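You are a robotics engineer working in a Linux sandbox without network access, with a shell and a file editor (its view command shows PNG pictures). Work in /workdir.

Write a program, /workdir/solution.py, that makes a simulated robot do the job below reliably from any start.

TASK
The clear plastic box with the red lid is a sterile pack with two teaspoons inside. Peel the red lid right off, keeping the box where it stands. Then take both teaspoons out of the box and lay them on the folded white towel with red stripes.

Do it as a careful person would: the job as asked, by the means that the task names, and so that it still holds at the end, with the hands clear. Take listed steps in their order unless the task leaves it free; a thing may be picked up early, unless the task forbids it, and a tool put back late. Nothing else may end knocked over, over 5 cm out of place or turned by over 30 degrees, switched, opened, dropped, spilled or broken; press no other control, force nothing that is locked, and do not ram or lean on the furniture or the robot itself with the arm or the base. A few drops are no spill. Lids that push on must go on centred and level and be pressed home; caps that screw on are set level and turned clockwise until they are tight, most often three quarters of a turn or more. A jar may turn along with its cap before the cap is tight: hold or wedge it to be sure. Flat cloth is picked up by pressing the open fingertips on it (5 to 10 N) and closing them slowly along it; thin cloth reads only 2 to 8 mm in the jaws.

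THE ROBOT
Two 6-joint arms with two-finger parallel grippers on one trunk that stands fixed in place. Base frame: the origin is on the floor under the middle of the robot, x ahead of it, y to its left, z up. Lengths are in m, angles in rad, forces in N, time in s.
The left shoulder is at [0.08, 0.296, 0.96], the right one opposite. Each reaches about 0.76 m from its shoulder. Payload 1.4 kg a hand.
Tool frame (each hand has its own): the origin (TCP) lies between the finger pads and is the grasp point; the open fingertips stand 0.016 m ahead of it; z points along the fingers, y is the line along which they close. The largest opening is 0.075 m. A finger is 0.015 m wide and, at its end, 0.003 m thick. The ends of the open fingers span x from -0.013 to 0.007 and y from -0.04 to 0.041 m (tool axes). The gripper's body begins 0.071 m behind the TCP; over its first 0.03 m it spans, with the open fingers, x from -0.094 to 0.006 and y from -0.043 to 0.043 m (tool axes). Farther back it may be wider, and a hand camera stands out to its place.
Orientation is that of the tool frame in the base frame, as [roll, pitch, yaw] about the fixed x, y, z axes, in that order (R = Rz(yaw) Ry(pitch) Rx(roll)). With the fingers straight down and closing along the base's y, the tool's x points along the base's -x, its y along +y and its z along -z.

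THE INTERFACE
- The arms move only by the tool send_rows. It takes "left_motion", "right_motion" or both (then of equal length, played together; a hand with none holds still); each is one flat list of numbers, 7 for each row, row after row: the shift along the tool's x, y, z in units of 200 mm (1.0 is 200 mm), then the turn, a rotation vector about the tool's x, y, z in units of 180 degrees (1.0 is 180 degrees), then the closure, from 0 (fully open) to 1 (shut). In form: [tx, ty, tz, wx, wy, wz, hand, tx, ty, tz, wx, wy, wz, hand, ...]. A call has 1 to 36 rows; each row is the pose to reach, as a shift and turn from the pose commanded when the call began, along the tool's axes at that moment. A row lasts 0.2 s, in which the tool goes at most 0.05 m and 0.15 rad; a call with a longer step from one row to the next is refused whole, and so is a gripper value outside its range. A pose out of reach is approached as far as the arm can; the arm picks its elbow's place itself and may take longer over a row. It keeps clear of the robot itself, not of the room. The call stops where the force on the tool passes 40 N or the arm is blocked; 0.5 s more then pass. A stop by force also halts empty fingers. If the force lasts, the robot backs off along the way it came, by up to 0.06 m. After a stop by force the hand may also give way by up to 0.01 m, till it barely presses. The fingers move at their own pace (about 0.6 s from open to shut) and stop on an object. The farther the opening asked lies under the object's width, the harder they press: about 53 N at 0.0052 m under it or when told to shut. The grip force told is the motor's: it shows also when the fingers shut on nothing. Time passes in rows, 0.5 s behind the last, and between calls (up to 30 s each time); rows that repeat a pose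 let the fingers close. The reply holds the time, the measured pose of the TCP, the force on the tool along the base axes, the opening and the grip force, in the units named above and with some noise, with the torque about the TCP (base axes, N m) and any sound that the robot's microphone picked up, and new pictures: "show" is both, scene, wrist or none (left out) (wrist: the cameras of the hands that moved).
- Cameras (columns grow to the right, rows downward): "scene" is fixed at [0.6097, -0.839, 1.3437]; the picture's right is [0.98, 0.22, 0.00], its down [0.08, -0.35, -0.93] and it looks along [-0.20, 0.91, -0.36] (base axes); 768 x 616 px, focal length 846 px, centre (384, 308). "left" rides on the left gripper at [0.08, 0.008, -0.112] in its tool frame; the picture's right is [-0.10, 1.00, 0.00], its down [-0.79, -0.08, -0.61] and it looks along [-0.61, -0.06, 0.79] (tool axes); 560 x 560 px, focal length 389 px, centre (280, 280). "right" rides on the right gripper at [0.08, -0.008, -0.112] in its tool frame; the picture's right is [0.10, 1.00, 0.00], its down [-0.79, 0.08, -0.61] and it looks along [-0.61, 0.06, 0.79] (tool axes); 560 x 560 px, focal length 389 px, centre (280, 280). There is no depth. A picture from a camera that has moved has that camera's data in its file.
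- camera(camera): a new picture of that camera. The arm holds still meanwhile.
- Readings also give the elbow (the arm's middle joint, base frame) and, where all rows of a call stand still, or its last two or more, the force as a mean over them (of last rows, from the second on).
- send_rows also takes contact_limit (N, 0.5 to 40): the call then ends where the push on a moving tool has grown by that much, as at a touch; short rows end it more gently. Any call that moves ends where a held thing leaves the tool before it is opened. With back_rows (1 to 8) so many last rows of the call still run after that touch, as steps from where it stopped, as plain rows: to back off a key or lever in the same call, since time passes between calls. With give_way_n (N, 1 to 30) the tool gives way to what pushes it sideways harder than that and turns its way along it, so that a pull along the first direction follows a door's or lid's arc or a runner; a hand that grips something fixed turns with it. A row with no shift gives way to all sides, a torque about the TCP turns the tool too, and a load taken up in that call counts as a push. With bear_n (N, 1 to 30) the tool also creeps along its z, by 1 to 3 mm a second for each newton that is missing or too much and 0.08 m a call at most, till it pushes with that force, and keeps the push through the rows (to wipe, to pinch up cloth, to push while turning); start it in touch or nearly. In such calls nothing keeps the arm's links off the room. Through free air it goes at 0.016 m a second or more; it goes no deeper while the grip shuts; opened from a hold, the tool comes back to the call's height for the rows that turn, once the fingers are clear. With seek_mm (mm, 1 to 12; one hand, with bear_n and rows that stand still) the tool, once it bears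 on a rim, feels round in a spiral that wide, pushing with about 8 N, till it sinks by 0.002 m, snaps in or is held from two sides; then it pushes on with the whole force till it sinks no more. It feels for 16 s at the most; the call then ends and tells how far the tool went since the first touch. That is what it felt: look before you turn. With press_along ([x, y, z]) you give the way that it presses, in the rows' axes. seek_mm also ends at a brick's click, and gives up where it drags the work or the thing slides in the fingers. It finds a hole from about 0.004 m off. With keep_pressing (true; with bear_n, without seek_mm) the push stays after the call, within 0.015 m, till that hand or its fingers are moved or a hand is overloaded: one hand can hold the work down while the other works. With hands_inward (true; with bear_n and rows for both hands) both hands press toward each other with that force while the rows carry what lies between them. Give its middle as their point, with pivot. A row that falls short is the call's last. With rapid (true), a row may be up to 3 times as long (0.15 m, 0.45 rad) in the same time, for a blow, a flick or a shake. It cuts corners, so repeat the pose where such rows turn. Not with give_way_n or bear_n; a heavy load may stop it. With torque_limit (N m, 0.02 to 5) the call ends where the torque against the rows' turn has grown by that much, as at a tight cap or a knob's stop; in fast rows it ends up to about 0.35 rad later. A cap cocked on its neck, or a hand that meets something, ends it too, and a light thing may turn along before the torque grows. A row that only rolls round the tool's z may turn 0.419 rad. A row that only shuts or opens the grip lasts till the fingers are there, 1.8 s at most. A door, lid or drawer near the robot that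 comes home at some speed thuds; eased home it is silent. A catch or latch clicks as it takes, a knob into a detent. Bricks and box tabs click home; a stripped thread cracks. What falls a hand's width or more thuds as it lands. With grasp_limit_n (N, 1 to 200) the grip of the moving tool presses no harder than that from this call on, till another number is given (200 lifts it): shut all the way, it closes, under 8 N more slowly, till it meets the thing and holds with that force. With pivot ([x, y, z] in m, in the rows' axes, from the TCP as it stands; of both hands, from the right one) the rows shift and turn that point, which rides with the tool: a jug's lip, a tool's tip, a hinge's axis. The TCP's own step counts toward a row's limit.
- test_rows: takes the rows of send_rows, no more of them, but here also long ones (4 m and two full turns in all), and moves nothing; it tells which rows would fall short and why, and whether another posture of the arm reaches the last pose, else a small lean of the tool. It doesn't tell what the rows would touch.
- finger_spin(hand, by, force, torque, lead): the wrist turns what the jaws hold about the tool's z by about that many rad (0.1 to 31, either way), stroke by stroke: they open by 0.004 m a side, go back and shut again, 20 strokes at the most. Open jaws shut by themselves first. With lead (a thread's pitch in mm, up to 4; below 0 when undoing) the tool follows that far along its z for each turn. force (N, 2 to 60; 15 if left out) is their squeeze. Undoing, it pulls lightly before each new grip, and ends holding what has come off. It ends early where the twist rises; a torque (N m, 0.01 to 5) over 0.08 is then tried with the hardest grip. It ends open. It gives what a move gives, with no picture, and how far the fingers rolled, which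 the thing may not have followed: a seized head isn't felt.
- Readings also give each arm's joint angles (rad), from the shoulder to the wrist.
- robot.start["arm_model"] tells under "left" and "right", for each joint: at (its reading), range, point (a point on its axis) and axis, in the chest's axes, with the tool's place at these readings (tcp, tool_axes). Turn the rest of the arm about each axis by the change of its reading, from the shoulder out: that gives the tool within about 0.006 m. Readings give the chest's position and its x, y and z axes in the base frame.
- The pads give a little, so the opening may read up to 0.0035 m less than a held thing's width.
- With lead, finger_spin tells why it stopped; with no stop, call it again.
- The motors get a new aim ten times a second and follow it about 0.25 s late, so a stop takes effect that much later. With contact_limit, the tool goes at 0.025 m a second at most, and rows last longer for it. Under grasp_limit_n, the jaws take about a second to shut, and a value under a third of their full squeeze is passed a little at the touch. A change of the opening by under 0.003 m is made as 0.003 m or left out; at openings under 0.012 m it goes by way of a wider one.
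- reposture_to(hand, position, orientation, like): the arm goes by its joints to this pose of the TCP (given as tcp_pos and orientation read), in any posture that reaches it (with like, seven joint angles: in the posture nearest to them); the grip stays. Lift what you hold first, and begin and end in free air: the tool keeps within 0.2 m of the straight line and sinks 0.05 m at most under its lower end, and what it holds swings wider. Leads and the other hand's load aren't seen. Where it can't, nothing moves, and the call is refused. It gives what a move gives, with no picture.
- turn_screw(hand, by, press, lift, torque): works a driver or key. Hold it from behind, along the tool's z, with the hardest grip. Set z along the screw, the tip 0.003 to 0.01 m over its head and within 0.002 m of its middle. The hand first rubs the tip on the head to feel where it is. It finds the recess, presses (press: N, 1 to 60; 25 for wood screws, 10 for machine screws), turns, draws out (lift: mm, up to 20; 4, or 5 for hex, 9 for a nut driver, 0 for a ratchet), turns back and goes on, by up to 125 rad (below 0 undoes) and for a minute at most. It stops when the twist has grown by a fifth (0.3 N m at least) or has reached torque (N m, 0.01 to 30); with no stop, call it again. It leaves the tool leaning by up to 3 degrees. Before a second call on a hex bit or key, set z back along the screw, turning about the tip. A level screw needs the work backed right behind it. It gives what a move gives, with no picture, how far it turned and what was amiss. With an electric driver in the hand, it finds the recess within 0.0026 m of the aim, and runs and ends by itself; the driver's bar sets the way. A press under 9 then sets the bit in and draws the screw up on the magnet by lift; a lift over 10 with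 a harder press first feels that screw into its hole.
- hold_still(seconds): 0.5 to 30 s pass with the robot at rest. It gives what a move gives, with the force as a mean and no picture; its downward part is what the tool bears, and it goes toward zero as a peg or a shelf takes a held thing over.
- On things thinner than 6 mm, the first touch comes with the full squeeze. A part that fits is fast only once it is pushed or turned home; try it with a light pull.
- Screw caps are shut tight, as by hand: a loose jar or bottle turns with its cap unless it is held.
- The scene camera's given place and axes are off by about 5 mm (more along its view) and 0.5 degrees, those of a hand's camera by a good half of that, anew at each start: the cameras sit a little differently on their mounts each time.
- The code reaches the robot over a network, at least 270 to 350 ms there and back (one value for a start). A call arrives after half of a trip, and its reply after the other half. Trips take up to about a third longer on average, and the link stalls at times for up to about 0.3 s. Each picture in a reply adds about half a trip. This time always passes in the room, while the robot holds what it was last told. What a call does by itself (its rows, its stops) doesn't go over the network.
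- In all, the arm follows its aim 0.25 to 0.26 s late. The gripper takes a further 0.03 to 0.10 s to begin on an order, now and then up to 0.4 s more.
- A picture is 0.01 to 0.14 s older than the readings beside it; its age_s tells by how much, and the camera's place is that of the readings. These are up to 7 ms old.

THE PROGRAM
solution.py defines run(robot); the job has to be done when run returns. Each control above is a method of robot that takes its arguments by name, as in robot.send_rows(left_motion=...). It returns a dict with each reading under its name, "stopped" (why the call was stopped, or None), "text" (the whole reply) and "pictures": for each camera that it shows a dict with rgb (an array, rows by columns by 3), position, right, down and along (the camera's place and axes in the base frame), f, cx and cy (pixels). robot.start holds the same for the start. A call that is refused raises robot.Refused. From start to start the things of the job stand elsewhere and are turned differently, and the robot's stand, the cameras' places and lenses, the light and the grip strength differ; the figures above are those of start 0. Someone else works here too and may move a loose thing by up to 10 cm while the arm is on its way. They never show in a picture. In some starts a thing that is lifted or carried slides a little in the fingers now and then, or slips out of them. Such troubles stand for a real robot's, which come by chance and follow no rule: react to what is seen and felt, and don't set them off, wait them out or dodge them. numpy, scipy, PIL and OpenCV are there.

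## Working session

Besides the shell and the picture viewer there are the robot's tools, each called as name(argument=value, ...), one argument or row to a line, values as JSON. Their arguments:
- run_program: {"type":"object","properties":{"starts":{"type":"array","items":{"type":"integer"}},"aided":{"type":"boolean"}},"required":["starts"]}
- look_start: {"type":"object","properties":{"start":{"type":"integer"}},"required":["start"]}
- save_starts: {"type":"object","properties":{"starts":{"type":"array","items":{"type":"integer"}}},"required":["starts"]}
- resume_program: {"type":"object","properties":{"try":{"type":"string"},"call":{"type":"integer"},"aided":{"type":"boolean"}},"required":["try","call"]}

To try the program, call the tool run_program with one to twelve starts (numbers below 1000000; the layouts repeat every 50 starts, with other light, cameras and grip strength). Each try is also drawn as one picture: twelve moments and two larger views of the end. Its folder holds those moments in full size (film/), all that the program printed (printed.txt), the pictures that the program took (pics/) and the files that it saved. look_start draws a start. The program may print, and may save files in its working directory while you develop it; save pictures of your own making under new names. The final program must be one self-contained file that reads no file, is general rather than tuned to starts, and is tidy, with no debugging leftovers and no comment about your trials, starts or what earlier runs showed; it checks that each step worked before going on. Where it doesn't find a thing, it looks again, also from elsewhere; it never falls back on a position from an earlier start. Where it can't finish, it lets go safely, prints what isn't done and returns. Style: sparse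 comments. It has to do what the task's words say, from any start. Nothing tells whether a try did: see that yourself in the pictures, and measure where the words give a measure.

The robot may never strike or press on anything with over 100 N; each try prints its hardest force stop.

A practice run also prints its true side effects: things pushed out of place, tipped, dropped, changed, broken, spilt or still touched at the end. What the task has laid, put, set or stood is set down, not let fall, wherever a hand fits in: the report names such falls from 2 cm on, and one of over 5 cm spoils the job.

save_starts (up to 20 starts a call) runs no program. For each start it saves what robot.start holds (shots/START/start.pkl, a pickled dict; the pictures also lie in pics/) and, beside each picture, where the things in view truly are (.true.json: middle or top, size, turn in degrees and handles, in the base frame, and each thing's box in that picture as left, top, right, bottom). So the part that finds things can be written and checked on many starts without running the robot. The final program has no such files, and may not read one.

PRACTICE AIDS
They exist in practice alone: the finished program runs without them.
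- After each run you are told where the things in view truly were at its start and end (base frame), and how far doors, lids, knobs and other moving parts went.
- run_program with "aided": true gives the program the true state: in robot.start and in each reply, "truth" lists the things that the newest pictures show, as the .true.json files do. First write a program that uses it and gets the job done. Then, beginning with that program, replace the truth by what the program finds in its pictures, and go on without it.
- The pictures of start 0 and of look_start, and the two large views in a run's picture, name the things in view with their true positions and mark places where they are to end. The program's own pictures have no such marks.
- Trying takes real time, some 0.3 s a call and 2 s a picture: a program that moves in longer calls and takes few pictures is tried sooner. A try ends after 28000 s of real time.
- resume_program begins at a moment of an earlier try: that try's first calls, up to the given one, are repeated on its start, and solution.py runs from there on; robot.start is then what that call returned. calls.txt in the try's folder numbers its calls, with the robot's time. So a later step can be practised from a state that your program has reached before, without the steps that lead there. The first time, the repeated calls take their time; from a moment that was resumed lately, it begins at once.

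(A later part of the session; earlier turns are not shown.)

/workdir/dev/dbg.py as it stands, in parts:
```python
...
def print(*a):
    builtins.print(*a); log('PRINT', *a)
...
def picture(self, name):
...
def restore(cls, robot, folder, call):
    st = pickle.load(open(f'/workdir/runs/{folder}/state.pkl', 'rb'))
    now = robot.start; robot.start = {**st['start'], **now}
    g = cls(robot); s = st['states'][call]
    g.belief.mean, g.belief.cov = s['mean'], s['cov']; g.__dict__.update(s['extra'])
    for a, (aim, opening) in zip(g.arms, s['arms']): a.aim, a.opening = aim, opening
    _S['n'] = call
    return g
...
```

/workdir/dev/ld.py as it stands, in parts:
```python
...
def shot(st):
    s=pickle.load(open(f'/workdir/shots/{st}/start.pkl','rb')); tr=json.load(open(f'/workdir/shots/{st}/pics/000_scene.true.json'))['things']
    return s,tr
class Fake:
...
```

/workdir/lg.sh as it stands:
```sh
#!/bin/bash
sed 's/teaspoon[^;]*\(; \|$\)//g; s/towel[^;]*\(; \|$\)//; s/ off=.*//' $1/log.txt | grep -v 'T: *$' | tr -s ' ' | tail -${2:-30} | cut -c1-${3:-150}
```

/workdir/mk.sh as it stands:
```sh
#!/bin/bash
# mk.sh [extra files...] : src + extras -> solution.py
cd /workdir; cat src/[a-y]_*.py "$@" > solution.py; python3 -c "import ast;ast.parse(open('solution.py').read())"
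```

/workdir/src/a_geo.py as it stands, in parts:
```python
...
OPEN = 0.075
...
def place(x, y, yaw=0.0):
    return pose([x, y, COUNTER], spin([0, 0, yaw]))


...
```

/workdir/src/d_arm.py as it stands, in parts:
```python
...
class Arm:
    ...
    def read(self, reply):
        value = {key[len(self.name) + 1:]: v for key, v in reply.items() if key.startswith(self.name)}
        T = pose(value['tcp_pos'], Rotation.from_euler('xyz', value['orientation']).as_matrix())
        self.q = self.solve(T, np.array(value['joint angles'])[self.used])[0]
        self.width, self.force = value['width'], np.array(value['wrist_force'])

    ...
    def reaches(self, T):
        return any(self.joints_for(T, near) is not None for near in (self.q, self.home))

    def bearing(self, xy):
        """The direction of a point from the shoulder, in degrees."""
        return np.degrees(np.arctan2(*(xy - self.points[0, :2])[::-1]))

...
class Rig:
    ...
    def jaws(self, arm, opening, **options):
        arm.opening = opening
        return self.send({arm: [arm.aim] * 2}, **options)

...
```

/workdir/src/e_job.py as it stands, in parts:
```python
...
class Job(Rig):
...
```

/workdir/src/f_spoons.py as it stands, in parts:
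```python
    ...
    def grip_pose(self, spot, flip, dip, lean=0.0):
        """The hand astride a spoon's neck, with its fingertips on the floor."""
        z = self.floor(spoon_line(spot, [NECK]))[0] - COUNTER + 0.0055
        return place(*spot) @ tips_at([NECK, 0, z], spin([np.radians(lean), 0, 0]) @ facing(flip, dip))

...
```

```bash
cd /workdir && ./lg.sh runs/036_start3 300 | head -112 | cut -c1-170; grep -n "T:" runs/036_start3/log.txt | head -40 | cut -c1-220
```

```text
 see_lid scene True share=0.96 chi=2.5 box=[547.1 131.2] -0.1
#1 [3.0] run/survey L tip=[-189.9 190.1 124.3] dip=68 lead=[2.5 0.2 1.5] F=[-2.2 0.7 -0.5] w=74.9 g=0 
#1 [3.0] run/survey R tip=[-192.3 -300.8 165.4] dip=68 lead=[ 2.1 1.2 -0.7] F=[ 0.3 -2.1 -1.6] w=74.9 g=0 
 T: box [0.55, 0.13, 0.93] y0 t0; lid [0.55, 0.13, 0.959] y0 t0
 tips left True [0.8 1.6 6.8]
 tips right True [0.7 0.2 2.4]
#4 [6.4] look_from/move R tip=[-112.9 -113.5 148.4] dip=48 lead=[ 1.9 5.1 -0.2] F=[-4. -3. -3.] w=74.9 g=0 
 see_lid right True share=0.91 chi=1.1 box=[548.8 129.6] 0.2
#6 [9.5] look_from/move R tip=[-124.3 -249.9 175.1] dip=66 lead=[ 1.4 -1.7 -1. ] F=[-1.3 -0.3 -0.5] w=74.9 g=0 
 see_
#8 [12.2] look_from/move R tip=[-125.7 -450.7 175.4] dip=66 lead=[ 0.9 0.7 -0.9] F=[-3.8 0.5 -3.8] w=74.9 g=0 
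#10 [15.8] look_from/move R tip=[ -67.8 -115.7 112.9] dip=25 lead=[-0.7 1.7 -5.4] F=[-0.6 -0.3 0.2] w=74.9 g=0 
 see_lid right True share=0.82 chi=2.6 box=[550.2 129.1] -0.3
#12 [17.7] look_from/move R tip=[-53.6 -94.9 79.4] dip=15 lead=[-0.3 -0.5 -4.5] F=[-2.9 -0.8 1.8] w=74.9 g=0 
 see_lid right True share=0.77 chi=3.2 box=[550.8 129.1] -0.6
#14 [20.4] look_from/move L tip=[-121.5 27.4 136.1] dip=55 lead=[ 3.8 -1.9 1.4] F=[-3.2 2.4 -2.5] w=74.9 g=0 
 see_lid left True share=0.95 chi=1.2 box=[553.3 128.5] -0.7
#16 [22.9] look_from/move L tip=[-106.6 30.1 107.8] dip=25 lead=[-0.9 1.1 1.2] F=[ 3.6 -1.1 2.3] w=74.9 g=0 
 see_lid left True share=0.95 chi=5.4 box=[552.3 128.8] -0.3
#18 [25.0] reach_box/move L tip=[-91.6 20.7 44.1] dip=10 lead=[-1.8 0.2 -4.7] F=[0.6 0.9 3.1] w=74.9 g=0 
#19 [26.5] reach_box/move L tip=[-83. 17.5 11.2] dip=8 lead=[-1. 1.6 -3.5] F=[-0.4 0. 4.3] w=74.9 g=0 
#20 [28.5] reach_box/move L tip=[-57.2 10.4 5.7] dip=4 lead=[2.1 0.1 1. ] F=[-3. 2. 1.9] w=74.9 g=0 
#21 [30.1] reach_box/move L tip=[-50.4 4.6 4.3] dip=4 lead=[ 0.3 -1.2 -2. ] F=[-2.6 1.2 0.9] w=74.9 g=0 
 see_lid right True share=0.72 chi=1.9 box=[552.4 128.7] -0.4
#23 [32.0] pinch_lid/move R tip=[-50.6 -70.6 68.5] dip=15 lead=[ 2.4 1.7 -1.7] F=[-4.4 -1.4 -0.1] w=45.0 g=0 
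 see_lid right True share=0.78 chi=8.1 box=[552.2 128.9] -0.2
#25 [34.7] pinch_lid/move R tip=[-44.5 -43.3 60.2] dip=15 lead=[ 1.1 3. -3.1] F=[-4. -3. 1.1] w=45.0 g=0 
#26 [35.9] pinch_lid/settle R tip=[-44.8 -42. 58.8] dip=15 lead=[-0.2 1.5 -6.2] F=[ 1.2 -0.3 0.1] w=45.0 g=0 
#27 [37.3] pinch_lid/jaws R tip=[-44.8 -41.7 59.2] dip=15 lead=[-0.2 1.2 -6.7] F=[-3.9 -2.6 0.7] w=17.3 g=58 
 T: box [0.55, 0.13, 0.931] y0 t0; lid [0.55, 0.13, 0.96] y0 t0
#28 [39.4] hold_box/jaws L tip=[-50.1 3.7 4.7] dip=4 lead=[-0. -0.4 -2.3] F=[-0.3 1.7 2. ] w=66.2 g=8 
 T: box [0.55, 0.13, 0.931] y0 t1; lid [0.55, 0.131, 0.96] y0 t1
#29 [40.7] hold_box/jaws L tip=[-50.1 3.7 4. ] dip=4 lead=[-0.1 -0.4 -1.7] F=[ 0.1 0.6 -1.5] w=74.9 g=0 
#30 [42.1] hold_box/move L tip=[-45.8 5.8 5.5] dip=4 lead=[ 1.4 1. -3.1] F=[-2.8 0.3 2.6] w=74.9 g=0 
#31 [44.2] hold_box/jaws L tip=[-46. 4.4 5.7] dip=4 lead=[ 1.6 2.3 -3.3] F=[-2.5 0.6 1.7] w=69.1 g=6 
 T: box [0.55, 0.131, 0.931] y0 t1; 
#32 [45.4] pop_lid/load R tip=[-45.8 -40.4 60.6] dip=15 lead=[-17.1 4.1 -3.8] F=[ 4.5 2.4 -0.9] w=17.3 g=58 
#32 [45.4] pop_lid/load L tip=[-45.5 5.2 5.9] dip=4 lead=[6.1 5.8 8.1] F=[-2.4 -0.5 0.2] w=69.1 g=7 
#33 [46.6] pop_lid/load R tip=[-47.5 -39.5 60.6] dip=15 lead=[-39.6 8.2 -6.4] F=[ 3.1 -0.8 0.5] w=16.9 g=58 
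#33 [46.6] pop_lid/load L tip=[-45.2 5.7 6.2] dip=4 lead=[13.9 14.3 18.9] F=[-6.4 0.2 -0.6] w=69.1 g=7 
#34 [47.8] pop_lid/jaws L tip=[-45.2 5.6 6.2] dip=4 lead=[13.9 14.4 18.9] F=[-6.8 0.3 -1.9] w=69.1 g=15 
#35 [48.9] pop_lid/load R tip=[-47.3 -39.5 61.5] dip=15 lead=[-39.2 9.3 6.4] F=[ 4.2 -1.9 -1.1] w=16.9 g=58 
#35 [48.9] pop_lid/load L tip=[-45.4 5.5 5.7] dip=4 lead=[ 8.8 16.8 -0.8] F=[-7.8 1.3 -2.5] w=69.1 g=16 
#36 [50.1] pop_lid/load R tip=[-47.3 -39.4 61.9] dip=14 lead=[-39.1 9.8 13. ] F=[ 4.1 -1. -3.2] w=16.9 g=58 
#36 [50.1] pop_lid/load L tip=[-45.6 5.6 5.4] dip=4 lead=[ 6. 18. -10.5] F=[-6.1 0. 2.6] w=69.1 g=16 
#37 [51.3] pop_lid/load R tip=[-47.3 -39.7 63. ] dip=15 lead=[-39.1 10.5 18.6] F=[ 2.9 -0.8 -5.1] w=16.9 g=58 
#37 [51.3] pop_lid/load L tip=[-45.7 5.5 5.1] dip=4 lead=[ 2.7 19.5 -20. ] F=[-6. 0.4 4. ] w=69.1 g=15 
#38 [52.5] pop_lid/load R tip=[-48.6 -39.3 67. ] dip=14 lead=[-38. 10.4 21.7] F=[ 7.9 0.8 -2.6] w=16.9 g=58 
#38 [52.5] pop_lid/load L tip=[-45.5 5.6 4.5] dip=4 lead=[ -1. 20.9 -29.2] F=[-5.9 1.3 1.7] w=68.8 g=15 
 heard: pop
 T: box [0.55, 0.131, 0.932] y0 t2; lid [0.549, 0.132, 0.963] y0 t2
#39 [53.9] run/pop_lid L tip=[-45.5 4.3 5.6] dip=4 lead=[ 1.1 2.4 -3.3] F=[-2.5 0.1 2.1] w=68.8 g=17 
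#39 [53.9] run/pop_lid R tip=[-44.3 -41.3 63.7] dip=15 lead=[ -0.7 0.8 -11.1] F=[-1.3 -2.2 1.2] w=16.6 g=58 
 T: box [0.551, 0.13, 0.931] y0 t1; lid [0.55, 0.131, 0.963] y0 t2
#40 [55.3] pop_lid/jaws L tip=[-45.3 5.5 5.5] dip=4 lead=[ 0.9 1.3 -3.2] F=[-2.1 -0.8 1.5] w=74.9 g=0 
 T: box [0.551, 0.131, 0.931] y0 t2; lid [0.55, 0.131, 0.963] y0 t3
#41 [56.6] free_lid/move R tip=[-43.7 -41.7 62.2] dip=3 lead=[-1.5 -1.8 -4.9] F=[0.3 1.3 2. ] w=16.2 g=58 
 T: box [0.55, 0.133, 0.93] y-1 t0; lid [0.55, 0.133, 0.966] y-1 t6
#42 [60.9] free_lid/move R tip=[-46.2 -48.9 93.1] dip=-5 lead=[ 3. -1. -0.1] F=[-4.1 -1.2 1. ] w=16.2 g=58 
 T: box [0.547, 0.132, 0.93] y-2 t0; lid [0.545, 0.126, 1.003] y1 t13
#43 [62.4] free_lid/move R tip=[-45.8 -48.4 98.8] dip=5 lead=[ 2.7 0.2 11.7] F=[ 0.2 0.2 -3.5] w=16.2 g=58 
 T: lid [0.548, 0.126, 0.999] y0 t4
#44 [63.8] run/jaws L tip=[-45.2 4.4 5.8] dip=4 lead=[ 0.8 2.4 -3.5] F=[-1.6 1.7 0.1] w=73.1 g=7 
 T: box [0.548, 0.133, 0.93] y-1 t0; 
#45 [65.0] run/jaws L tip=[-45.2 4.4 5.8] dip=4 lead=[ 0.8 2.4 -3.5] F=[-2.2 1.3 0.1] w=73.1 g=6 
#46 [69.8] lay_lid/move R tip=[ 54.6 -163.3 63.7] dip=15 lead=[ 2.5 1.3 -2.6] F=[-3.9 -3.4 -0.2] w=15.8 g=58 
 T: lid [0.647, -0.077, 0.959] y-90 t7
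#47 [71.6] lay_lid/move R tip=[ 61. -162.6 46.9] dip=27 lead=[ -2.3 -1.8 -18.8] F=[-6.6 -4. 0.7] w=15.8 g=58 
 T: lid [0.65, -0.074, 0.932] y-91 t20
#48 [72.8] lay_lid/jaws R tip=[ 61.3 -161.4 46.4] dip=27 lead=[ -0.9 -1.8 -10.6] F=[-2.1 -3. 0.5] w=16.9 g=7 
 T: lid [0.65, -0.074, 0.931] y-91 t20
#49 [76.5] lay_lid/move R tip=[ 55.9 -161. 14.2] dip=28 lead=[0. 0. 0.] F=[ 1.4 -0.1 -0.2] w=0.0 g=27 stopped in row 10 (right hand): the held thing l
 T: lid [0.658, -0.082, 0.918] y-99 t0
#50 [77.9] lay_lid/jaws R tip=[ 55.4 -162. 12.9] dip=29 lead=[0.5 1. 1.3] F=[-0.6 -0.5 0. ] w=25.9 g=0 
#51 [79.5] lay_lid/move R tip=[ 40.6 -161.7 13.3] dip=29 lead=[-2.8 -0.2 4.6] F=[ 4.8 1.9 -1.5] w=25.9 g=0 
#52 [80.9] lay_lid/move R tip=[ 21.4 -157.7 76.9] dip=29 lead=[0.6 1. 9.4] F=[ 1. -0.5 0.1] w=25.9 g=0 
#53 [86.3] park/move R tip=[-213.8 -505.1 156.9] dip=61 lead=[-0. -3.3 -1.2] F=[-1.8 1.2 -2. ] w=74.9 g=0 
#54 [87.4] release_box/jaws L tip=[-45.1 4.2 5.9] dip=4 lead=[-0. -0.1 0.1] F=[-0.6 0.9 -0.2] w=73.1 g=7 
#55 [89.4] release_box/move L tip=[-84.4 18.5 6.4] dip=9 lead=[-0.3 -0.4 5.2] F=[ 1.9 -0.7 -3.4] w=73.1 g=6 
 T: box [0.509, 0.147, 0.93] y-1 t0; 
#56 [92.3] release_box/move L tip=[-107. 26.3 119.3] dip=35 lead=[ 0.4 -0.8 0.7] F=[-1.7 1.8 -2.4] w=74.9 g=0 
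 T: box [0.475, 0.159, 0.978] y27 t64; 
#57 [94.5] look_at/move L tip=[-72.2 10.9 145.2] dip=64 lead=[ 1.3 0.7 -2.9] F=[-0.2 1.3 -0.4] w=74.9 g=0 
 T: box [0.482, 0.144, 0.976] y56 t65; 
 spoons left 0.39 [514.5 90.7] -88 F | 0.25 [551. 5.4] -24 F | 0.25 [677.5 239.6] 86 F 
#59 [99.3] look_at/move L tip=[-166.7 -259.5 125.7] dip=52 lead=[ 0.9 -2.1 -2.2] F=[-1.4 2.3 -1.4] w=74.9 g=0 
 T: box [0.422, 0.106, 0.93] y58 t0; 
 T: lid [0.658, -0.082, 0.918] y-99 t0
 spoons left 0.34 [ 592. -137.4] 84 F | 0.26 [ 481.7 -146.5] 60 F | 0.24 [ 590.7 -115.5] -71 F 
#61 [103.3] look_at/move L tip=[-115.9 -126.4 137.9] dip=60 lead=[-2.6 1.5 6.9] F=[ 0.8 -0.8 -0.5] w=74.9 g=0 
 spoons left 0.38 [ 510.8 -115.3] 147 F | 0.26 [606. -41.1] -105 F | 0.25 [602.9 -15.5] 40 F 
#63 [108.7] park/move L tip=[-215.2 246.5 154.3] dip=60 lead=[0.1 0.5 1.9] F=[-2.6 -1.7 -2.5] w=74.9 g=0 
#64 [112.7] look_at/move R tip=[-77.1 -68.3 126.2] dip=52 lead=[ 0.8 2.8 -2.8] F=[1.9 1.3 2.5] w=74.9 g=0 
 spoons right 0.27 [478.9 184.2] -140 F | 0.27 [463.9 158. ] -124 F | 0.23 [706. 111.] 101 F 
#66 [117.3] look_at/move R tip=[-137.8 -341.3 151.3] dip=72 lead=[-4.9 -1.7 1.8] F=[4.2 2.1 2.5] w=74.9 g=0 
 spoons right 0.29 [ 468.6 -290.2] -25 F | 0.23 [ 413.5 -130.2] -123 F | 0.23 [ 455.6 -104.2] 162 F 
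#68 [121.4] look_at/move R tip=[ -98.4 -195.7 149.3] dip=67 lead=[-1.1 2.2 -3.2] F=[-8. -5.2 -6.8] w=74.9 g=0 
 spoons right 0.42 [430.5 92. ] -126 F | 0.41 [411.9 87.2] 63 d=-22,-3,-4 | 0.26 [595.7 -62.3] -106 F 
#70 [126.5] park/move R tip=[-213.8 -505.9 156.4] dip=60 lead=[ 0.8 -0.2 -0.2] F=[-1.7 3.1 -4.4] w=74.9 g=0 
#71 [129.1] look_at/move L tip=[-114.2 42.9 149.1] dip=68 lead=[ 1.8 1.7 -1.8] F=[-5.7 1.3 -4.4] w=74.9 g=0 
 spoons left 0.49 [418.7 101.8] 61 d=-5,-3,-6 | 0.41 [433.8 93.8] 56 d=-4,-3,-4 | 0.30 [673.7 170.3] 41 F 
#73 [135.5] take_spoon/move L tip=[-162. -82.6 98.9] dip=56 lead=[-1.4 1.4 -1. ] F=[-1.8 1.8 -1.1] w=18.0 g=0 
#75 [139.0] take_spoon/move L tip=[-122.8 -10.6 33.4] dip=54 lead=[ 0.1 3.3 -4.6] F=[-2.6 2.1 -1.1] w=18.0 g=0 
#76 [141.0] take_spoon/move L tip=[-124.2 -9.6 7.9] dip=54 lead=[ 2. 3.2 -7.7] F=[-3.3 2.5 1.1] w=18.0 g=0 
#77 [143.0] take_spoon/jaws L tip=[-123.4 -9.1 7.9] dip=54 lead=[ 0.1 3.5 -7.6] F=[ 1.5 -2.4 3.6] w=4.7 g=24 
 T: box [0.424, 0.106, 0.93] y58 t0; 
 take ('left', 0, 54) refit 0.57 [ 7.7 12.8 3.2]
#78 [145.2] carry_spoon/move L tip=[-122.3 -10.4 61.7] dip=54 lead=[0.4 2.4 7. ] F=[-0.3 0.6 -2.1] w=4.7 g=24 
#79 [150.0] carry_spoon/move L tip=[-128.6 -310.5 67.2] dip=45 lead=[-2.3 -0.7 -5.3] F=[-4.2 5.6 -2. ] w=4.7 g=24 
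 T: box [0.453, -0.036, 0.93] y41 t0; 
 see_
#81 [152.8] carry_spoon/move L tip=[ -97.7 -359.7 63.4] dip=39 lead=[ -1.4 -0.1 -18.7] F=[-1.5 1.3 1.7] w=4.7 g=24 
4:      T: box [0.55, 0.13, 0.93] y0 t0; teaspoon [0.55, 0.142, 0.912] y1 t23; towel [0.472, -0.194, 0.908] y-26 t0; teaspoon [0.55, 0.118, 0.911] y1 t9; lid [0.55, 0.13, 0.959] y0 t0
30:      T: box [0.55, 0.13, 0.931] y0 t0; teaspoon [0.55, 0.118, 0.912] y1 t9; lid [0.55, 0.13, 0.96] y0 t0
32:      T: box [0.55, 0.13, 0.931] y0 t1; teaspoon [0.55, 0.143, 0.912] y1 t21; teaspoon [0.55, 0.118, 0.912] y1 t10; lid [0.55, 0.131, 0.96] y0 t1
34:      T: teaspoon [0.55, 0.143, 0.912] y1 t22
37:      T: box [0.55, 0.131, 0.931] y0 t1; teaspoon [0.55, 0.143, 0.912] y1 t20
40:      T: towel [0.472, -0.194, 0.908] y-26 t0
46:      T: teaspoon [0.55, 0.143, 0.912] y1 t19
51:      T: teaspoon [0.55, 0.142, 0.912] y1 t19; teaspoon [0.55, 0.117, 0.912] y1 t10
55:      T: box [0.55, 0.131, 0.932] y0 t2; teaspoon [0.55, 0.143, 0.913] y1 t19; teaspoon [0.55, 0.118, 0.913] y1 t11; lid [0.549, 0.132, 0.963] y0 t2
58:      T: box [0.551, 0.13, 0.931] y0 t1; teaspoon [0.551, 0.143, 0.912] y1 t19; teaspoon [0.551, 0.117, 0.912] y1 t11; lid [0.55, 0.131, 0.963] y0 t2
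60:      T: box [0.551, 0.131, 0.931] y0 t2; teaspoon [0.551, 0.118, 0.913] y1 t11; lid [0.55, 0.131, 0.963] y0 t3
62:      T: box [0.55, 0.133, 0.93] y-1 t0; teaspoon [0.55, 0.146, 0.911] y0 t18; towel [0.472, -0.194, 0.908] y-26 t0; teaspoon [0.55, 0.121, 0.911] y1 t18; lid [0.55, 0.133, 0.966] y-1 t6
64:      T: box [0.547, 0.132, 0.93] y-2 t0; teaspoon [0.547, 0.144, 0.911] y-1 t19; teaspoon [0.547, 0.119, 0.911] y-1 t18; lid [0.545, 0.126, 1.003] y1 t13
66:      T: lid [0.548, 0.126, 0.999] y0 t4
68:      T: box [0.548, 0.133, 0.93] y-1 t0; teaspoon [0.548, 0.145, 0.911] y0 t18; teaspoon [0.547, 0.12, 0.911] y0 t18
71:      T: lid [0.647, -0.077, 0.959] y-90 t7
73:      T: lid [0.65, -0.074, 0.932] y-91 t20
75:      T: towel [0.472, -0.194, 0.908] y-26 t0; teaspoon [0.548, 0.12, 0.911] y0 t18; lid [0.65, -0.074, 0.931] y-91 t20
77:      T: lid [0.658, -0.082, 0.918] y-99 t0
82:      T: teaspoon [0.548, 0.146, 0.911] y0 t18
85:      T: box [0.509, 0.147, 0.93] y-1 t0; teaspoon [0.51, 0.16, 0.911] y0 t18; teaspoon [0.509, 0.135, 0.911] y0 t18
87:      T: box [0.475, 0.159, 0.978] y27 t64; teaspoon [0.46, 0.173, 0.973] y29 t74; teaspoon [0.457, 0.151, 0.966] y29 t72
89:      T: box [0.482, 0.144, 0.976] y56 t65; teaspoon [0.465, 0.147, 0.969] y65 t89; teaspoon [0.468, 0.133, 0.962] y58 t75
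90:      T: towel [0.472, -0.194, 0.908] y-26 t0
93:      T: box [0.422, 0.106, 0.93] y58 t0; teaspoon [0.418, 0.108, 0.911] y67 t18; teaspoon [0.433, 0.099, 0.912] y60 t29
94:      T: lid [0.658, -0.082, 0.918] y-99 t0
111:      T: teaspoon [0.433, 0.099, 0.912] y59 t27
113:      T: box [0.424, 0.106, 0.93] y58 t0; teaspoon [0.42, 0.108, 0.911] y67 t17; teaspoon [0.434, 0.099, 0.912] y60 t29
116:      T: teaspoon [0.421, 0.107, 0.965] y66 t14; teaspoon [0.428, 0.104, 0.911] y60 t13
118:      T: box [0.453, -0.036, 0.93] y41 t0; teaspoon [0.413, -0.165, 0.964] y-48 t19; towel [0.473, -0.197, 0.908] y-25 t0; teaspoon [0.46, -0.043, 0.911] y43 t18
121:      T: teaspoon [0.445, -0.216, 0.956] y-49 t22
123:      T: teaspoon [0.448, -0.218, 0.924] y-47 t24; towel [0.475, -0.2, 0.908] y-25 t0
125:      T: teaspoon [0.451, -0.216, 0.924] y-48 t7; lid [0.658, -0.082, 0.918] y-99 t0
127:      T: teaspoon [0.448, -0.218, 0.924] y-48 t18
147:      T: box [0.455, -0.038, 0.93] y40 t0; teaspoon [0.461, -0.044, 0.911] y42 t19
150:      T: teaspoon [0.46, -0.044, 0.966] y42 t19
152:      T: box [0.462, -0.108, 0.94] y-16 t18; teaspoon [0.452, -0.25, 0.924] y-39 t18; towel [0.475, -0.228, 0.908] y-16 t0; teaspoon [0.45, -0.146, 0.957] y-41 t88
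155:      T: box [0.455, -0.134, 0.945] y-11 t32; teaspoon [0.454, -0.268, 0.924] y-34 t18; towel [0.476, -0.244, 0.908] y-11 t0; teaspoon [0.485, -0.187, 0.955] y-41 t88
157:      T: box [0.453, -0.143, 0.947] y-10 t41; teaspoon [0.454, -0.273, 0.924] y-33 t18; towel [0.475, -0.249, 0.908] y-10 t0; teaspoon [0.489, -0.191, 0.943] y-42 t89; lid [0.658, -0.082, 0.918] y-99 t0
159:      T: box [0.456, -0.14, 0.946] y-12 t38; teaspoon [0.483, -0.199, 0.943] y-41 t29
```

View /workdir/runs/036_start3/film.png

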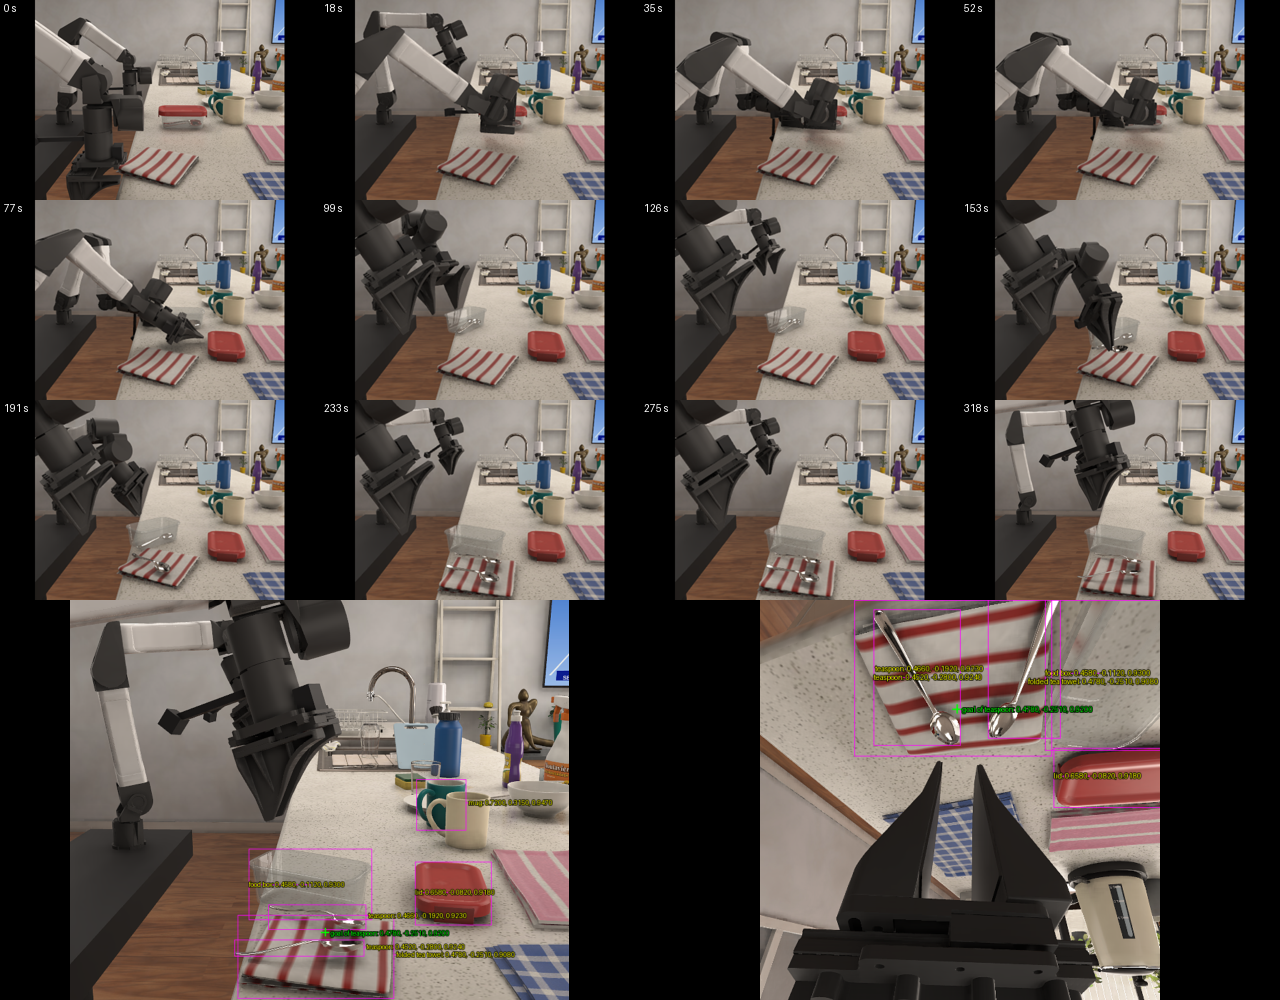

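```bash
cd /workdir && grep -h -A2 "run/jaws L" runs/03[3-6]_start*/log.txt | grep "run/jaws L" | sed 's/.*w=/w=/' | paste - - | tr -s ' ' | head -40
cat > dev/x13.py <<'E'


def run(robot):
    job = restore(Job, robot, '036_start3', 44); left, right = job.arms
    job.jaws(left, OPEN, grasp_limit_n=1)
    job.jaws(left, 0.069, grasp_limit_n=1)
    job.jaws(left, OPEN)
    job.jaws(left, 0.069, grasp_limit_n=200)
    job.jaws(left, OPEN)
    job.picture('left')
E
./mk.sh dev/x13.py dev/dbg.py
```

```text
w=72.2 g=7 	w=75.0 g=0 
w=73.1 g=7 	w=73.1 g=6 
w=70.0 g=5 	w=75.1 g=0 
```

resume_program(
  try="036_start3",
  call=44,
  aided=true,
)

```text
start 3: the program ran to its end; ended at 70 s after 6 calls; force stops 0; side effects: food box/cap is still touched; picture: runs/037_start3/film.png
truly, at the start (base frame, m): food box middle [0.55, 0.13, 0.93], turned 0.0 degrees; teaspoon middle [0.55, 0.142, 0.912], turned 1.0 degrees; folded tea towel middle [0.472, -0.194, 0.908], turned -26.0 degrees; teaspoon middle [0.55, 0.118, 0.911], turned 1.0 degrees; lid middle [0.55, 0.13, 0.959], turned 0.0 degrees; teaspoon middle [0.562, 0.375, 0.719], turned 0.0 degrees; cutlery drawer middle [0.623, 0.406, 0.726], slid to 0.0 (shut 0.0, open 0.42); turner middle [0.67, 0.233, 0.718], turned 0.0 degrees; cutlery tray middle [0.64, 0.49, 0.733], turned -90.0 degrees; wooden spoon middle [0.67, 0.295, 0.716], turned 0.0 degrees; mug middle [0.72, 0.315, 0.947], turned -150.0 degrees; crockery cupboard door middle [0.427, -0.182, 0.475], turned to 0.0 degrees (shut 0.0, open 100.0)
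truly, at the end (base frame, m): food box middle [0.548, 0.133, 0.93], turned 0.0 degrees; teaspoon middle [0.548, 0.146, 0.911], turned 1.0 degrees; folded tea towel middle [0.472, -0.194, 0.908], turned -26.0 degrees; teaspoon middle [0.548, 0.121, 0.911], turned 2.0 degrees; lid middle [0.548, 0.126, 1.0], turned 0.0 degrees; mug middle [0.73, 0.19, 0.947], turned 160.0 degrees; mug middle [0.72, 0.315, 0.947], turned -150.0 degrees; dish cloth middle [0.835, -0.035, 0.906], its own corners [[0.742, -0.178, 0.903], [0.748, -0.178, 0.909], [0.78, 0.122, 0.909], [0.777, 0.121, 0.903]], 52% lying open; side plate middle [0.77, 0.485, 0.91], turned -90.0 degrees
truly, parts that move: cutlery drawer slides from 0 (shut) to 420 (open) mm: 0 at the start, 0 to 0 on the way, 0 at the end; crockery cupboard door turns from 0 (shut) to 100 (open) degrees: 0 at the start, 0 to 0 on the way, 0 at the end
```

```bash
cd /workdir && ./lg.sh runs/037_start3 20; ./lg.sh runs/036_start13 300 | sed -n '66,170p' | cut -c1-140
```

```text
#45 [65.0] run/jaws L tip=[-45.2 4.4 5.7] dip=4 lead=[ 0.8 2.4 -3.4] F=[-2.1 0.8 0.4] w=73.1 g=7 
 T: box [0.548, 0.133, 0.93] y-1 t0; lid [0.548, 0.126, 0.999] y0 t4
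#46 [66.2] run/jaws L tip=[-44.7 5.3 5.6] dip=4 lead=[ 0.3 1.5 -3.3] F=[-2.7 1.4 0.9] w=72.7 g=3 
 T: box [0.548, 0.133, 0.93] y0 t0; lid [0.548, 0.126, 0.999] y0 t3
#47 [67.4] run/jaws L tip=[-44.6 5.3 5.6] dip=4 lead=[ 0.2 1.5 -3.3] F=[-1.8 0.1 1.2] w=72.7 g=3 
#48 [68.8] run/jaws L tip=[-44.6 5.3 5.6] dip=4 lead=[ 0.2 1.5 -3.3] F=[-0.8 0. 1.2] w=71.6 g=24 
#49 [69.9] run/jaws L tip=[-44.5 5.4 5.5] dip=4 lead=[ 0.1 1.4 -3.2] F=[-1.5 1.7 1.7] w=74.9 g=0 
 T: lid [0.548, 0.126, 1.0] y0 t3
#45 [70.7] lay_lid/move R tip=[ -57.3 -408.2 39.2] dip=26 lead=[-1.6 -0.7 -9.2] F=[-2.2 0.3 0.5] w=15.8 g=57 
 T: lid [0.555, -0.257, 0.927] y-21 t18
#46 [72.0] lay_lid/jaws R tip=[ -57.6 -407.3 38.1] dip=26 lead=[-1. 1. -2.8] F=[-0.3 -1.1 0.4] w=16.7 g=6 
 T: lid [0.555, -0.257, 0.926] y-21 t19
#47 [74.5] lay_lid/move R tip=[ -58.8 -412. 14.2] dip=29 lead=[0. 0. 0.] F=[ 1.7 -0.9 -0.1] w=0.0 g=27 stopped in row 7 (right hand): the he
 T: lid [0.563, -0.251, 0.918] y-29 t0
#48 [76.0] lay_lid/jaws R tip=[ -58.9 -411.9 14.1] dip=29 lead=[ 0.1 -0.1 0.1] F=[ 0.7 -0.1 0.8] w=26.0 g=0 
#49 [77.7] lay_lid/move R tip=[ -69.3 -423.9 16. ] dip=29 lead=[ 2.3 -1.5 8.8] F=[ 0.5 1. -1.4] w=26.0 g=0 
#50 [79.1] lay_lid/move R tip=[ -78.8 -439.9 78. ] dip=29 lead=[ 1.3 -1.4 7.9] F=[-2. 3.2 -2.4] w=26.0 g=0 
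#51 [83.1] park/move R tip=[-218.3 -509.8 155.6] dip=60 lead=[-0.9 -1.8 0.4] F=[ 3.7 -1.8 4.6] w=74.7 g=0 
#52 [84.4] release_box/jaws L tip=[-49.7 3.7 6.6] dip=4 lead=[-0. 0. 0.] F=[-0.4 -0.2 0. ] w=75.0 g=0 
#53 [86.4] release_box/move L tip=[-83.3 19.1 11.6] dip=8 lead=[-1.4 -0.7 0.2] F=[ 2.4 -1. -2.3] w=75.0 g=0 
#54 [88.7] release_box/move L tip=[-107.1 27.2 118.7] dip=36 lead=[ 0.5 -1.6 1.3] F=[-2. 2.9 -2.5] w=75.0 g=0 
#55 [91.2] look_at/move L tip=[-62.2 10.6 148.7] dip=68 lead=[ 1.1 -0.2 -2. ] F=[-10.2 3.1 -6.9] w=75.0 g=0 
 spoons left 0.50 [543.8 149.6] -3 d=-2,7,-3 | 0.41 [548.2 123.8] 2 d=2,6,2 | 0.34 [501.3 37.3] 20 F 
#57 [95.3] take_spoon/move L tip=[-63.8 6.9 94.3] dip=54 lead=[-0.1 -2.1 5.4] F=[ 2.4 -0.7 -0.5] w=48.0 g=0 
 camera crept 1.9
#59 [98.6] take_spoon/move L tip=[ 1. 13.7 37.4] dip=54 lead=[0.6 0.4 3.6] F=[ 4. -3.1 0.4] w=18.0 g=0 
#60 [100.7] take_spoon/move L tip=[ 1.6 11.4 10.8] dip=53 lead=[-1.3 0.9 -7.8] F=[ 2.6 -0.7 2.4] w=18.0 g=0 
#61 [103.0] take_spoon/jaws L tip=[ 2.2 11.8 9.8] dip=53 lead=[-1.8 0.4 -6.8] F=[-3. 1.3 1.2] w=4.7 g=23 
 T: box [0.546, 0.132, 0.93] y-2 t0; 
 take ('left', 0, 54) refit 0.57 [ 6.8 -1.9 0.3]
#62 [105.6] carry_spoon/move L tip=[ 0.4 12.8 82.6] dip=53 lead=[ 2. -1.4 -0.1] F=[-5. 3.4 -2.2] w=4.7 g=23 
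 T: box [0.545, 0.132, 0.93] y-2 t0; 
#63 [108.7] carry_spoon/move L tip=[ -40.9 -177.5 69.3] dip=53 lead=[-0.9 -3.9 -6.2] F=[ 2.8 -2. 0.3] w=4.7 g=23 
 see_
#65 [111.2] carry_spoon/move L tip=[ -1.4 -193.7 48. ] dip=52 lead=[ 1.3 -0.4 -1.5] F=[-0.1 -1.2 0.2] w=4.7 g=23 
#66 [113.4] carry_spoon/move L tip=[ 0.2 -196.6 25.8] dip=53 lead=[ -4.3 1.7 -10.7] F=[ 3.1 -1.2 0.5] w=4.7 g=23 
#67 [114.9] lay_spoon/jaws L tip=[ 0. -196. 25.7] dip=53 lead=[-2.3 -0.2 -5.1] F=[-0.2 0.6 0.4] w=17.7 g=0 
 T: lid [0.563, -0.251, 0.918] y-29 t0
#68 [116.7] lay_spoon/move L tip=[ -5.2 -190.8 54.1] dip=52 lead=[-2.6 1.7 9.2] F=[ 0.1 -1.4 -2.8] w=17.7 g=0 
#69 [118.8] look_at/move L tip=[ -74.5 -122.1 135.5] dip=56 lead=[-0.3 3.2 -2.3] F=[-1.8 0.1 -1. ] w=17.7 g=0 
 see_
 spoons left 0.49 [553.8 -52.6] -34 d=4,5,-1 | 0.27 [494. -79.4] -79 F | 0.20 [633.9 60.2] -68 F 
#71 [123.2] look_at/move L tip=[-70.5 12.6 142.3] dip=64 lead=[-1.3 2.3 7.7] F=[ 1.6 -0.2 -1.8] w=17.7 g=0 
 spoons left 0.42 [551.7 134.4] 2 d=7,9,2 | 0.28 [559.4 112.6] 7 d=14,-12,7 | 0.24 [545. 189.] 15 F 
#73 [127.3] look_at/move L tip=[ -77.1 -130.4 134.1] dip=55 lead=[ 0.7 -1. -2.1] F=[ 5.4 -4.7 4.1] w=17.7 g=0 
 spoons left 0.48 [555.3 -55.1] -32 d=6,4,1 | 0.37 [589.8 -78.6] -35 F | 0.26 [ 505.8 -110.3] -72 F 
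#75 [130.8] look_at/move L tip=[-64.7 -60.8 143.7] dip=63 lead=[-1.9 0.2 -2.4] F=[-5. 1.6 -2.3] w=17.7 g=0 
 camera crept 1.8
 spoons left 0.33 [645.5 200.2] -1 F | 0.32 [532.5 -37.4] -34 d=-23,6,-1 | 0.31 [546.5 132.4] 1 d=1,7,1 
#77 [135.9] park/move L tip=[-216.6 245.2 155.9] dip=60 lead=[ 1.7 -0.6 1.8] F=[-0.6 -1.4 -3.1] w=17.7 g=0 
#78 [140.0] look_at/move R tip=[-77.7 -63.1 130.5] dip=51 lead=[ 0.6 -1.3 -7. ] F=[-8.7 -9.2 -6.1] w=74.7 g=0 
 spoons right 0.41 [647.2 143.9] -169 F | 0.27 [659.8 146.7] -11 F | 0.22 [474.3 152.5] 90 F 
#80 [144.0] look_at/move R tip=[ -68.8 -206. 135.6] dip=61 lead=[-1.3 -3.3 3.6] F=[-2.7 -1.4 -1.8] w=74.7 g=0 
 spoons right 0.48 [551.3 -54.3] -34 d=2,2,-1 | 0.28 [ 630.7 -118.6] 12 F | 0.20 [515.1 110.1] 163 F 
#82 [147.7] look_at/move R tip=[ -74.4 -131.7 136.5] dip=55 lead=[ 2.1 1.4 -4.5] F=[-9.2 -6.7 -6.3] w=74.7 g=0 
 spoons right 0.48 [548. 128.5] 5 d=3,3,5 | 0.40 [546.4 -52.8] -33 d=-3,1,-0 | 0.23 [469.2 135.4] 82 F 
#84 [153.2] park/move R tip=[-225.1 -508. 155.9] dip=60 lead=[ 1.2 -0. 0.5] F=[-4.1 3.4 -5.9] w=74.7 g=0 
#85 [156.0] take_spoon/move L tip=[-68. -3.6 99.6] dip=54 lead=[ 2.1 -2.5 -2.8] F=[-5. 3.6 -2.3] w=17.7 g=0 
#87 [159.4] take_spoon/move L tip=[-3.7 -4.5 36. ] dip=54 lead=[2.2 0.4 1.2] F=[ 4. -2.2 2.2] w=17.7 g=0 
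#88 [161.4] take_spoon/move L tip=[-3.6 -3.8 10.8] dip=54 lead=[ 1.6 -0.3 -8.3] F=[ 0. -0.3 2.2] w=17.7 g=0 
#89 [163.9] take_spoon/jaws L tip=[-2.3 -4.6 8.9] dip=54 lead=[ 0.3 0.4 -5. ] F=[-1.9 -0.1 0.5] w=5.0 g=24 
 T: box [0.545, 0.131, 0.93] y-2 t0; 
 take ('left', 0, 54) refit 0.47 [-1.3 3.6 0.2]
#90 [166.6] carry_spoon/move L tip=[-4.3 -3.2 81.3] dip=55 lead=[ 2.5 -1. 0.6] F=[-5.8 2.1 -2.9] w=5.0 g=24 
 T: box [0.544, 0.131, 0.93] y-2 t0; 
#91 [169.2] carry_spoon/move L tip=[ -10.2 -104.1 65.9] dip=55 lead=[0. 0. 0.] F=[-1.2 1.1 -0.7] w=0.0 g=44 stopped in row 7 (left hand): th
#92 [171.1] look_at/move L tip=[-87.2 -79. 144.1] dip=64 lead=[-2.9 0.1 5.9] F=[ 2. -1.5 -0.9] w=0.0 g=44 
 spoons left 0.47 [497.4 39.3] 14 d=-0,6,0 | 0.38 [657.4 199.4] -5 F | 0.22 [522.4 -34. ] 143 F 
#94 [175.3] take_spoon/move L tip=[-118.2 -110.6 96.5] dip=54 lead=[ 0.7 -0.4 -5.2] F=[-4.8 5.7 -4.1] w=18.0 g=0 
#96 [178.7] take_spoon/move L tip=[-49.5 -96.9 31.8] dip=55 lead=[0.8 1.2 5.3] F=[ 4.4 -5.5 1.6] w=18.0 g=0 
#97 [180.7] take_spoon/move L tip=[-50.4 -97.9 6.6] dip=54 lead=[0.9 0.3 0.8] F=[ 2.6 -2.8 1.9] w=18.0 g=0 
#98 [183.2] take_spoon/jaws L tip=[-49.8 -97.5 6.7] dip=54 lead=[-0.5 0.6 1.6] F=[ 0.8 -0.6 0.4] w=5.0 g=23 
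 take ('left', 0, 54) refit 0.55 [ 3.2 -0.2 0.7]
#99 [185.5] carry_spoon/move L tip=[-49.9 -97.5 65.2] dip=54 lead=[ 0.6 -0.3 -2.5] F=[ 0.3 1.5 -1. ] w=5.0 g=24 
#100 [188.1] carry_spoon/move L tip=[ -16.5 -133.5 65.2] dip=54 lead=[ 1.6 1.9 -3.1] F=[-7.1 3.4 -3. ] w=5.0 g=23 
 see_
#102 [190.6] carry_spoon/move L tip=[ 14.9 -156.1 38.1] dip=55 lead=[ 2. -1.7 5.5] F=[-1.7 2. -0.8] w=5.0 g=23 
#103 [192.4] carry_spoon/move L tip=[ 22.9 -158.1 27. ] dip=53 lead=[-1.1 2.8 -1.6] F=[ 7.4 -3.9 1.5] w=5.0 g=23 
#104 [193.9] lay_spoon/jaws L tip=[ 22.9 -158. 26.9] dip=53 lead=[1.4 1.1 4.9] F=[ 0. -0.9 -0.8] w=18.0 g=0 
 T: lid [0.563, -0.251, 0.918] y-29 t0
#105 [195.8] lay_spoon/move L tip=[ 13.3 -155.7 65.5] dip=52 lead=[-1.5 -0.9 -2.8] F=[ 1.9 -1.4 0.2] w=18.0 g=0 
#106 [197.6] look_at/move L tip=[ -64.3 -124.1 141. ] dip=59 lead=[-2.7 1.1 2.9] F=[ 2.6 -0.8 0.1] w=18.0 g=0 
 see_
 spoons left 0.49 [555.6 -58.5] -34 d=8,2,-2 | 0.48 [577.9 -17.9] -33 d=5,3,3 
```

```bash
cd /workdir && grep -h "tips " runs/0[23]*/log.txt | awk '{print $2,$3}' | sort | uniq -c; grep -h "see_lid" runs/0[23]*/log.txt | awk '{print $2,$3}' | sort | uniq -c; grep -h "see_lid" runs/0[23]*/log.txt | sed 's/.*share=\([0-9.]*\) chi=\([0-9.]*\).*/\1/' | sort -n | head -12 | tr '\n' ' '; echo; grep -h "see_lid" runs/0[23]*/log.txt | sed 's/.*share=\([0-9.]*\) chi=\([0-9.]*\).*/\2/' | sort -n | tail -12 | tr '\n' ' '; echo; grep -h "see_towel" runs/0[23]*/log.txt | awk '{print $3,$4}' | sort | uniq -c | tr '\n' ' '; ls shots | tr '\n' ' '; cat dev/ld.py; cat mk.sh
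```

```text
     49 left True
     49 right True
     96 left True
     10 right False
    228 right True
     52 scene True
0.37 0.38 0.38 0.43 0.50 0.50 0.51 0.56 0.56 0.58 0.61 0.64 
14.7 54.8 514.0 586.7 586.7 629.7 635.8 635.8 636.1 636.1 712.2 712.2 
      1 False 0.15       1 False 0.18       1 False 0.23       2 True 0.31       1 True 0.42       1 True 0.52       1 True 0.59       2 True 0.60       2 True 0.62       5 True 0.63       1 True 0.64       1 True 0.65       1 True 0.67       2 True 0.68       1 True 0.69       1 True 0.73 0 1 10 11 12 13 14 15 16 17 18 19 2 20 21 22 23 24 25 26 27 28 29 3 4 5 6 7 8 9 import pickle, json, glob, os, sys, time
from PIL import Image
for f in sorted(glob.glob('/workdir/src/[a-y]_*.py')): exec(compile(open(f).read(), f, 'exec'))
np.set_printoptions(precision=3, suppress=True, linewidth=170)
def load(f):
    p=json.load(open(f.replace('.png','.json'))); p['rgb']=np.array(Image.open(f).convert('RGB')); return p
def shot(st):
    s=pickle.load(open(f'/workdir/shots/{st}/start.pkl','rb')); tr=json.load(open(f'/workdir/shots/{st}/pics/000_scene.true.json'))['things']
    return s,tr
class Fake:
    def __init__(s,start): s.start=start
def sheet(ims,cols,out='/workdir/pics/m.png'):
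    h=max(i.shape[0] for i in ims); w=max(i.shape[1] for i in ims); rows=(len(ims)+cols-1)//cols
    W=np.zeros((rows*h,cols*w,3),'u1')
    for k,i in enumerate(ims):
        if i.ndim==2: i=np.dstack([i]*3)
        W[k//cols*h:k//cols*h+i.shape[0],k%cols*w:k%cols*w+i.shape[1]]=i
    Image.fromarray(W).save(out)
#!/bin/bash
# mk.sh [extra files...] : src + extras -> solution.py
cd /workdir; cat src/[a-y]_*.py "$@" > solution.py; python3 -c "import ast;ast.parse(open('solution.py').read())"
```

```bash
cd /workdir && grep "see_lid" runs/0[23]*/log.txt | awk '{split($5,a,"="); split($6,b,"="); if ($4=="False" || b[2]>14 || a[2]<0.65) print $1,$3,$4,$5,$6}' | cut -c1-90
```

```text
runs/020_start105/log.txt: right False share=0.51 chi=586.7
runs/020_start105/log.txt: right False share=0.38 chi=586.7
runs/020_start105/log.txt: right True share=0.64 chi=54.8
runs/020_start155/log.txt: right False share=0.56 chi=636.1
runs/020_start155/log.txt: right False share=0.37 chi=636.1
runs/020_start155/log.txt: right False share=0.58 chi=629.7
runs/020_start5/log.txt: right False share=0.50 chi=712.2
runs/020_start5/log.txt: right False share=0.43 chi=712.2
runs/020_start5/log.txt: right False share=0.56 chi=514.0
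runs/020_start55/log.txt: right False share=0.50 chi=635.8
runs/020_start55/log.txt: right False share=0.38 chi=635.8
runs/025_start5/log.txt: right True share=0.86 chi=14.7
runs/027_start2/log.txt: right True share=0.61 chi=13.2
```

```bash
cd /workdir && cat > dev/r1.py <<'E'
exec(open('/workdir/dev/ld.py').read())
rows=[]
for st in range(30):
    s,tr=shot(st); job=Job(Fake(s))
    b=[t for t in tr if t['name']=='food box'][0]; t=[t for t in tr if t['name']=='folded tea towel'][0]
    job.belief.mean[:3]=*b['centre'][:2],0; job.towel=place(*t['centre'][:2],np.radians(t['yaw'])); job.lid=place(2,2)
    out=[]
    for arm in job.arms:
        spot=np.r_[b['centre'][0], b['centre'][1]+0.012*-arm.side, 0]
        g=next((d for d in range(70,20,-2) if arm.reaches(job.grip_pose(spot,0,d))),0)
        yaw=np.radians(arm.bearing(job.towel[:2,3]))
        spot=np.r_[job.towel[:2,3],yaw]
        l=next((d for d in range(70,10,-2) if arm.reaches(job.grip_pose(spot,0,d))),0)
        out+= [g,l]
    rows.append(f"{st}: b{b['centre'][:2]} t{t['centre'][:2]} L{out[:2]} R{out[2:]}")
print('\n'.join(rows))
E
python3 dev/r1.py
```

```text
Traceback (most recent call last):
  File "/workdir/dev/r1.py", line 1, in <module>
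    exec(open('/workdir/dev/ld.py').read())
    ~~~~^^^^^^^^^^^^^^^^^^^^^^^^^^^^^^^^^^^
  File "<string>", line 3, in <module>
  File "/workdir/src/f_spoons.py", line 4
    def floor(self, xy):
IndentationError: unexpected indent
```

```bash
cd /workdir && sed -i "s#^for f in sorted(glob.glob('/workdir/src/\[a-y\]_\*.py')).*#exec(compile(''.join(open(f).read() for f in sorted(glob.glob('/workdir/src/[a-y]_*.py'))), 'src', 'exec'))#" dev/ld.py && python3 dev/r1.py
```

```text
0: b[0.5, 0.08] t[0.527, -0.12] L[70, 50] R[52, 70]
1: b[0.55, 0.13] t[0.49, -0.191] L[70, 44] R[32, 70]
2: b[0.5, 0.13] t[0.465, -0.166] L[70, 52] R[40, 70]
3: b[0.55, 0.13] t[0.472, -0.194] L[70, 46] R[32, 70]
4: b[0.55, 0.13] t[0.514, -0.089] L[70, 56] R[32, 70]
5: b[0.5, 0.13] t[0.435, -0.205] L[70, 50] R[40, 70]
6: b[0.55, 0.13] t[0.468, -0.109] L[70, 60] R[32, 70]
7: b[0.5, 0.08] t[0.444, -0.088] L[70, 66] R[52, 70]
8: b[0.5, 0.13] t[0.454, -0.058] L[70, 70] R[40, 70]
9: b[0.5, 0.18] t[0.462, -0.094] L[70, 62] R[26, 70]
10: b[0.55, 0.13] t[0.597, -0.061] L[70, 46] R[32, 58]
11: b[0.5, 0.18] t[0.48, -0.174] L[70, 48] R[26, 70]
12: b[0.55, 0.13] t[0.518, -0.156] L[70, 46] R[32, 70]
13: b[0.55, 0.13] t[0.569, -0.049] L[70, 52] R[32, 62]
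14: b[0.5, 0.08] t[0.516, -0.126] L[70, 50] R[52, 70]
15: b[0.55, 0.13] t[0.526, -0.029] L[70, 62] R[32, 68]
16: b[0.55, 0.13] t[0.49, -0.091] L[70, 60] R[32, 70]
17: b[0.55, 0.13] t[0.497, -0.218] L[70, 38] R[32, 70]
18: b[0.55, 0.13] t[0.615, -0.053] L[70, 44] R[32, 54]
19: b[0.5, 0.08] t[0.519, -0.094] L[70, 54] R[52, 70]
20: b[0.5, 0.08] t[0.478, -0.206] L[70, 44] R[52, 70]
21: b[0.55, 0.18] t[0.467, -0.123] L[70, 58] R[0, 70]
22: b[0.55, 0.13] t[0.617, -0.077] L[70, 40] R[32, 56]
23: b[0.55, 0.18] t[0.487, -0.1] L[70, 58] R[0, 70]
24: b[0.55, 0.13] t[0.478, -0.115] L[70, 58] R[32, 70]
25: b[0.55, 0.13] t[0.507, -0.06] L[70, 60] R[32, 70]
26: b[0.5, 0.18] t[0.481, 0.019] L[70, 70] R[26, 70]
27: b[0.55, 0.08] t[0.579, -0.14] L[68, 38] R[44, 66]
28: b[0.55, 0.13] t[0.473, -0.102] L[70, 60] R[32, 70]
29: b[0.55, 0.08] t[0.508, -0.11] L[68, 54] R[44, 70]
```

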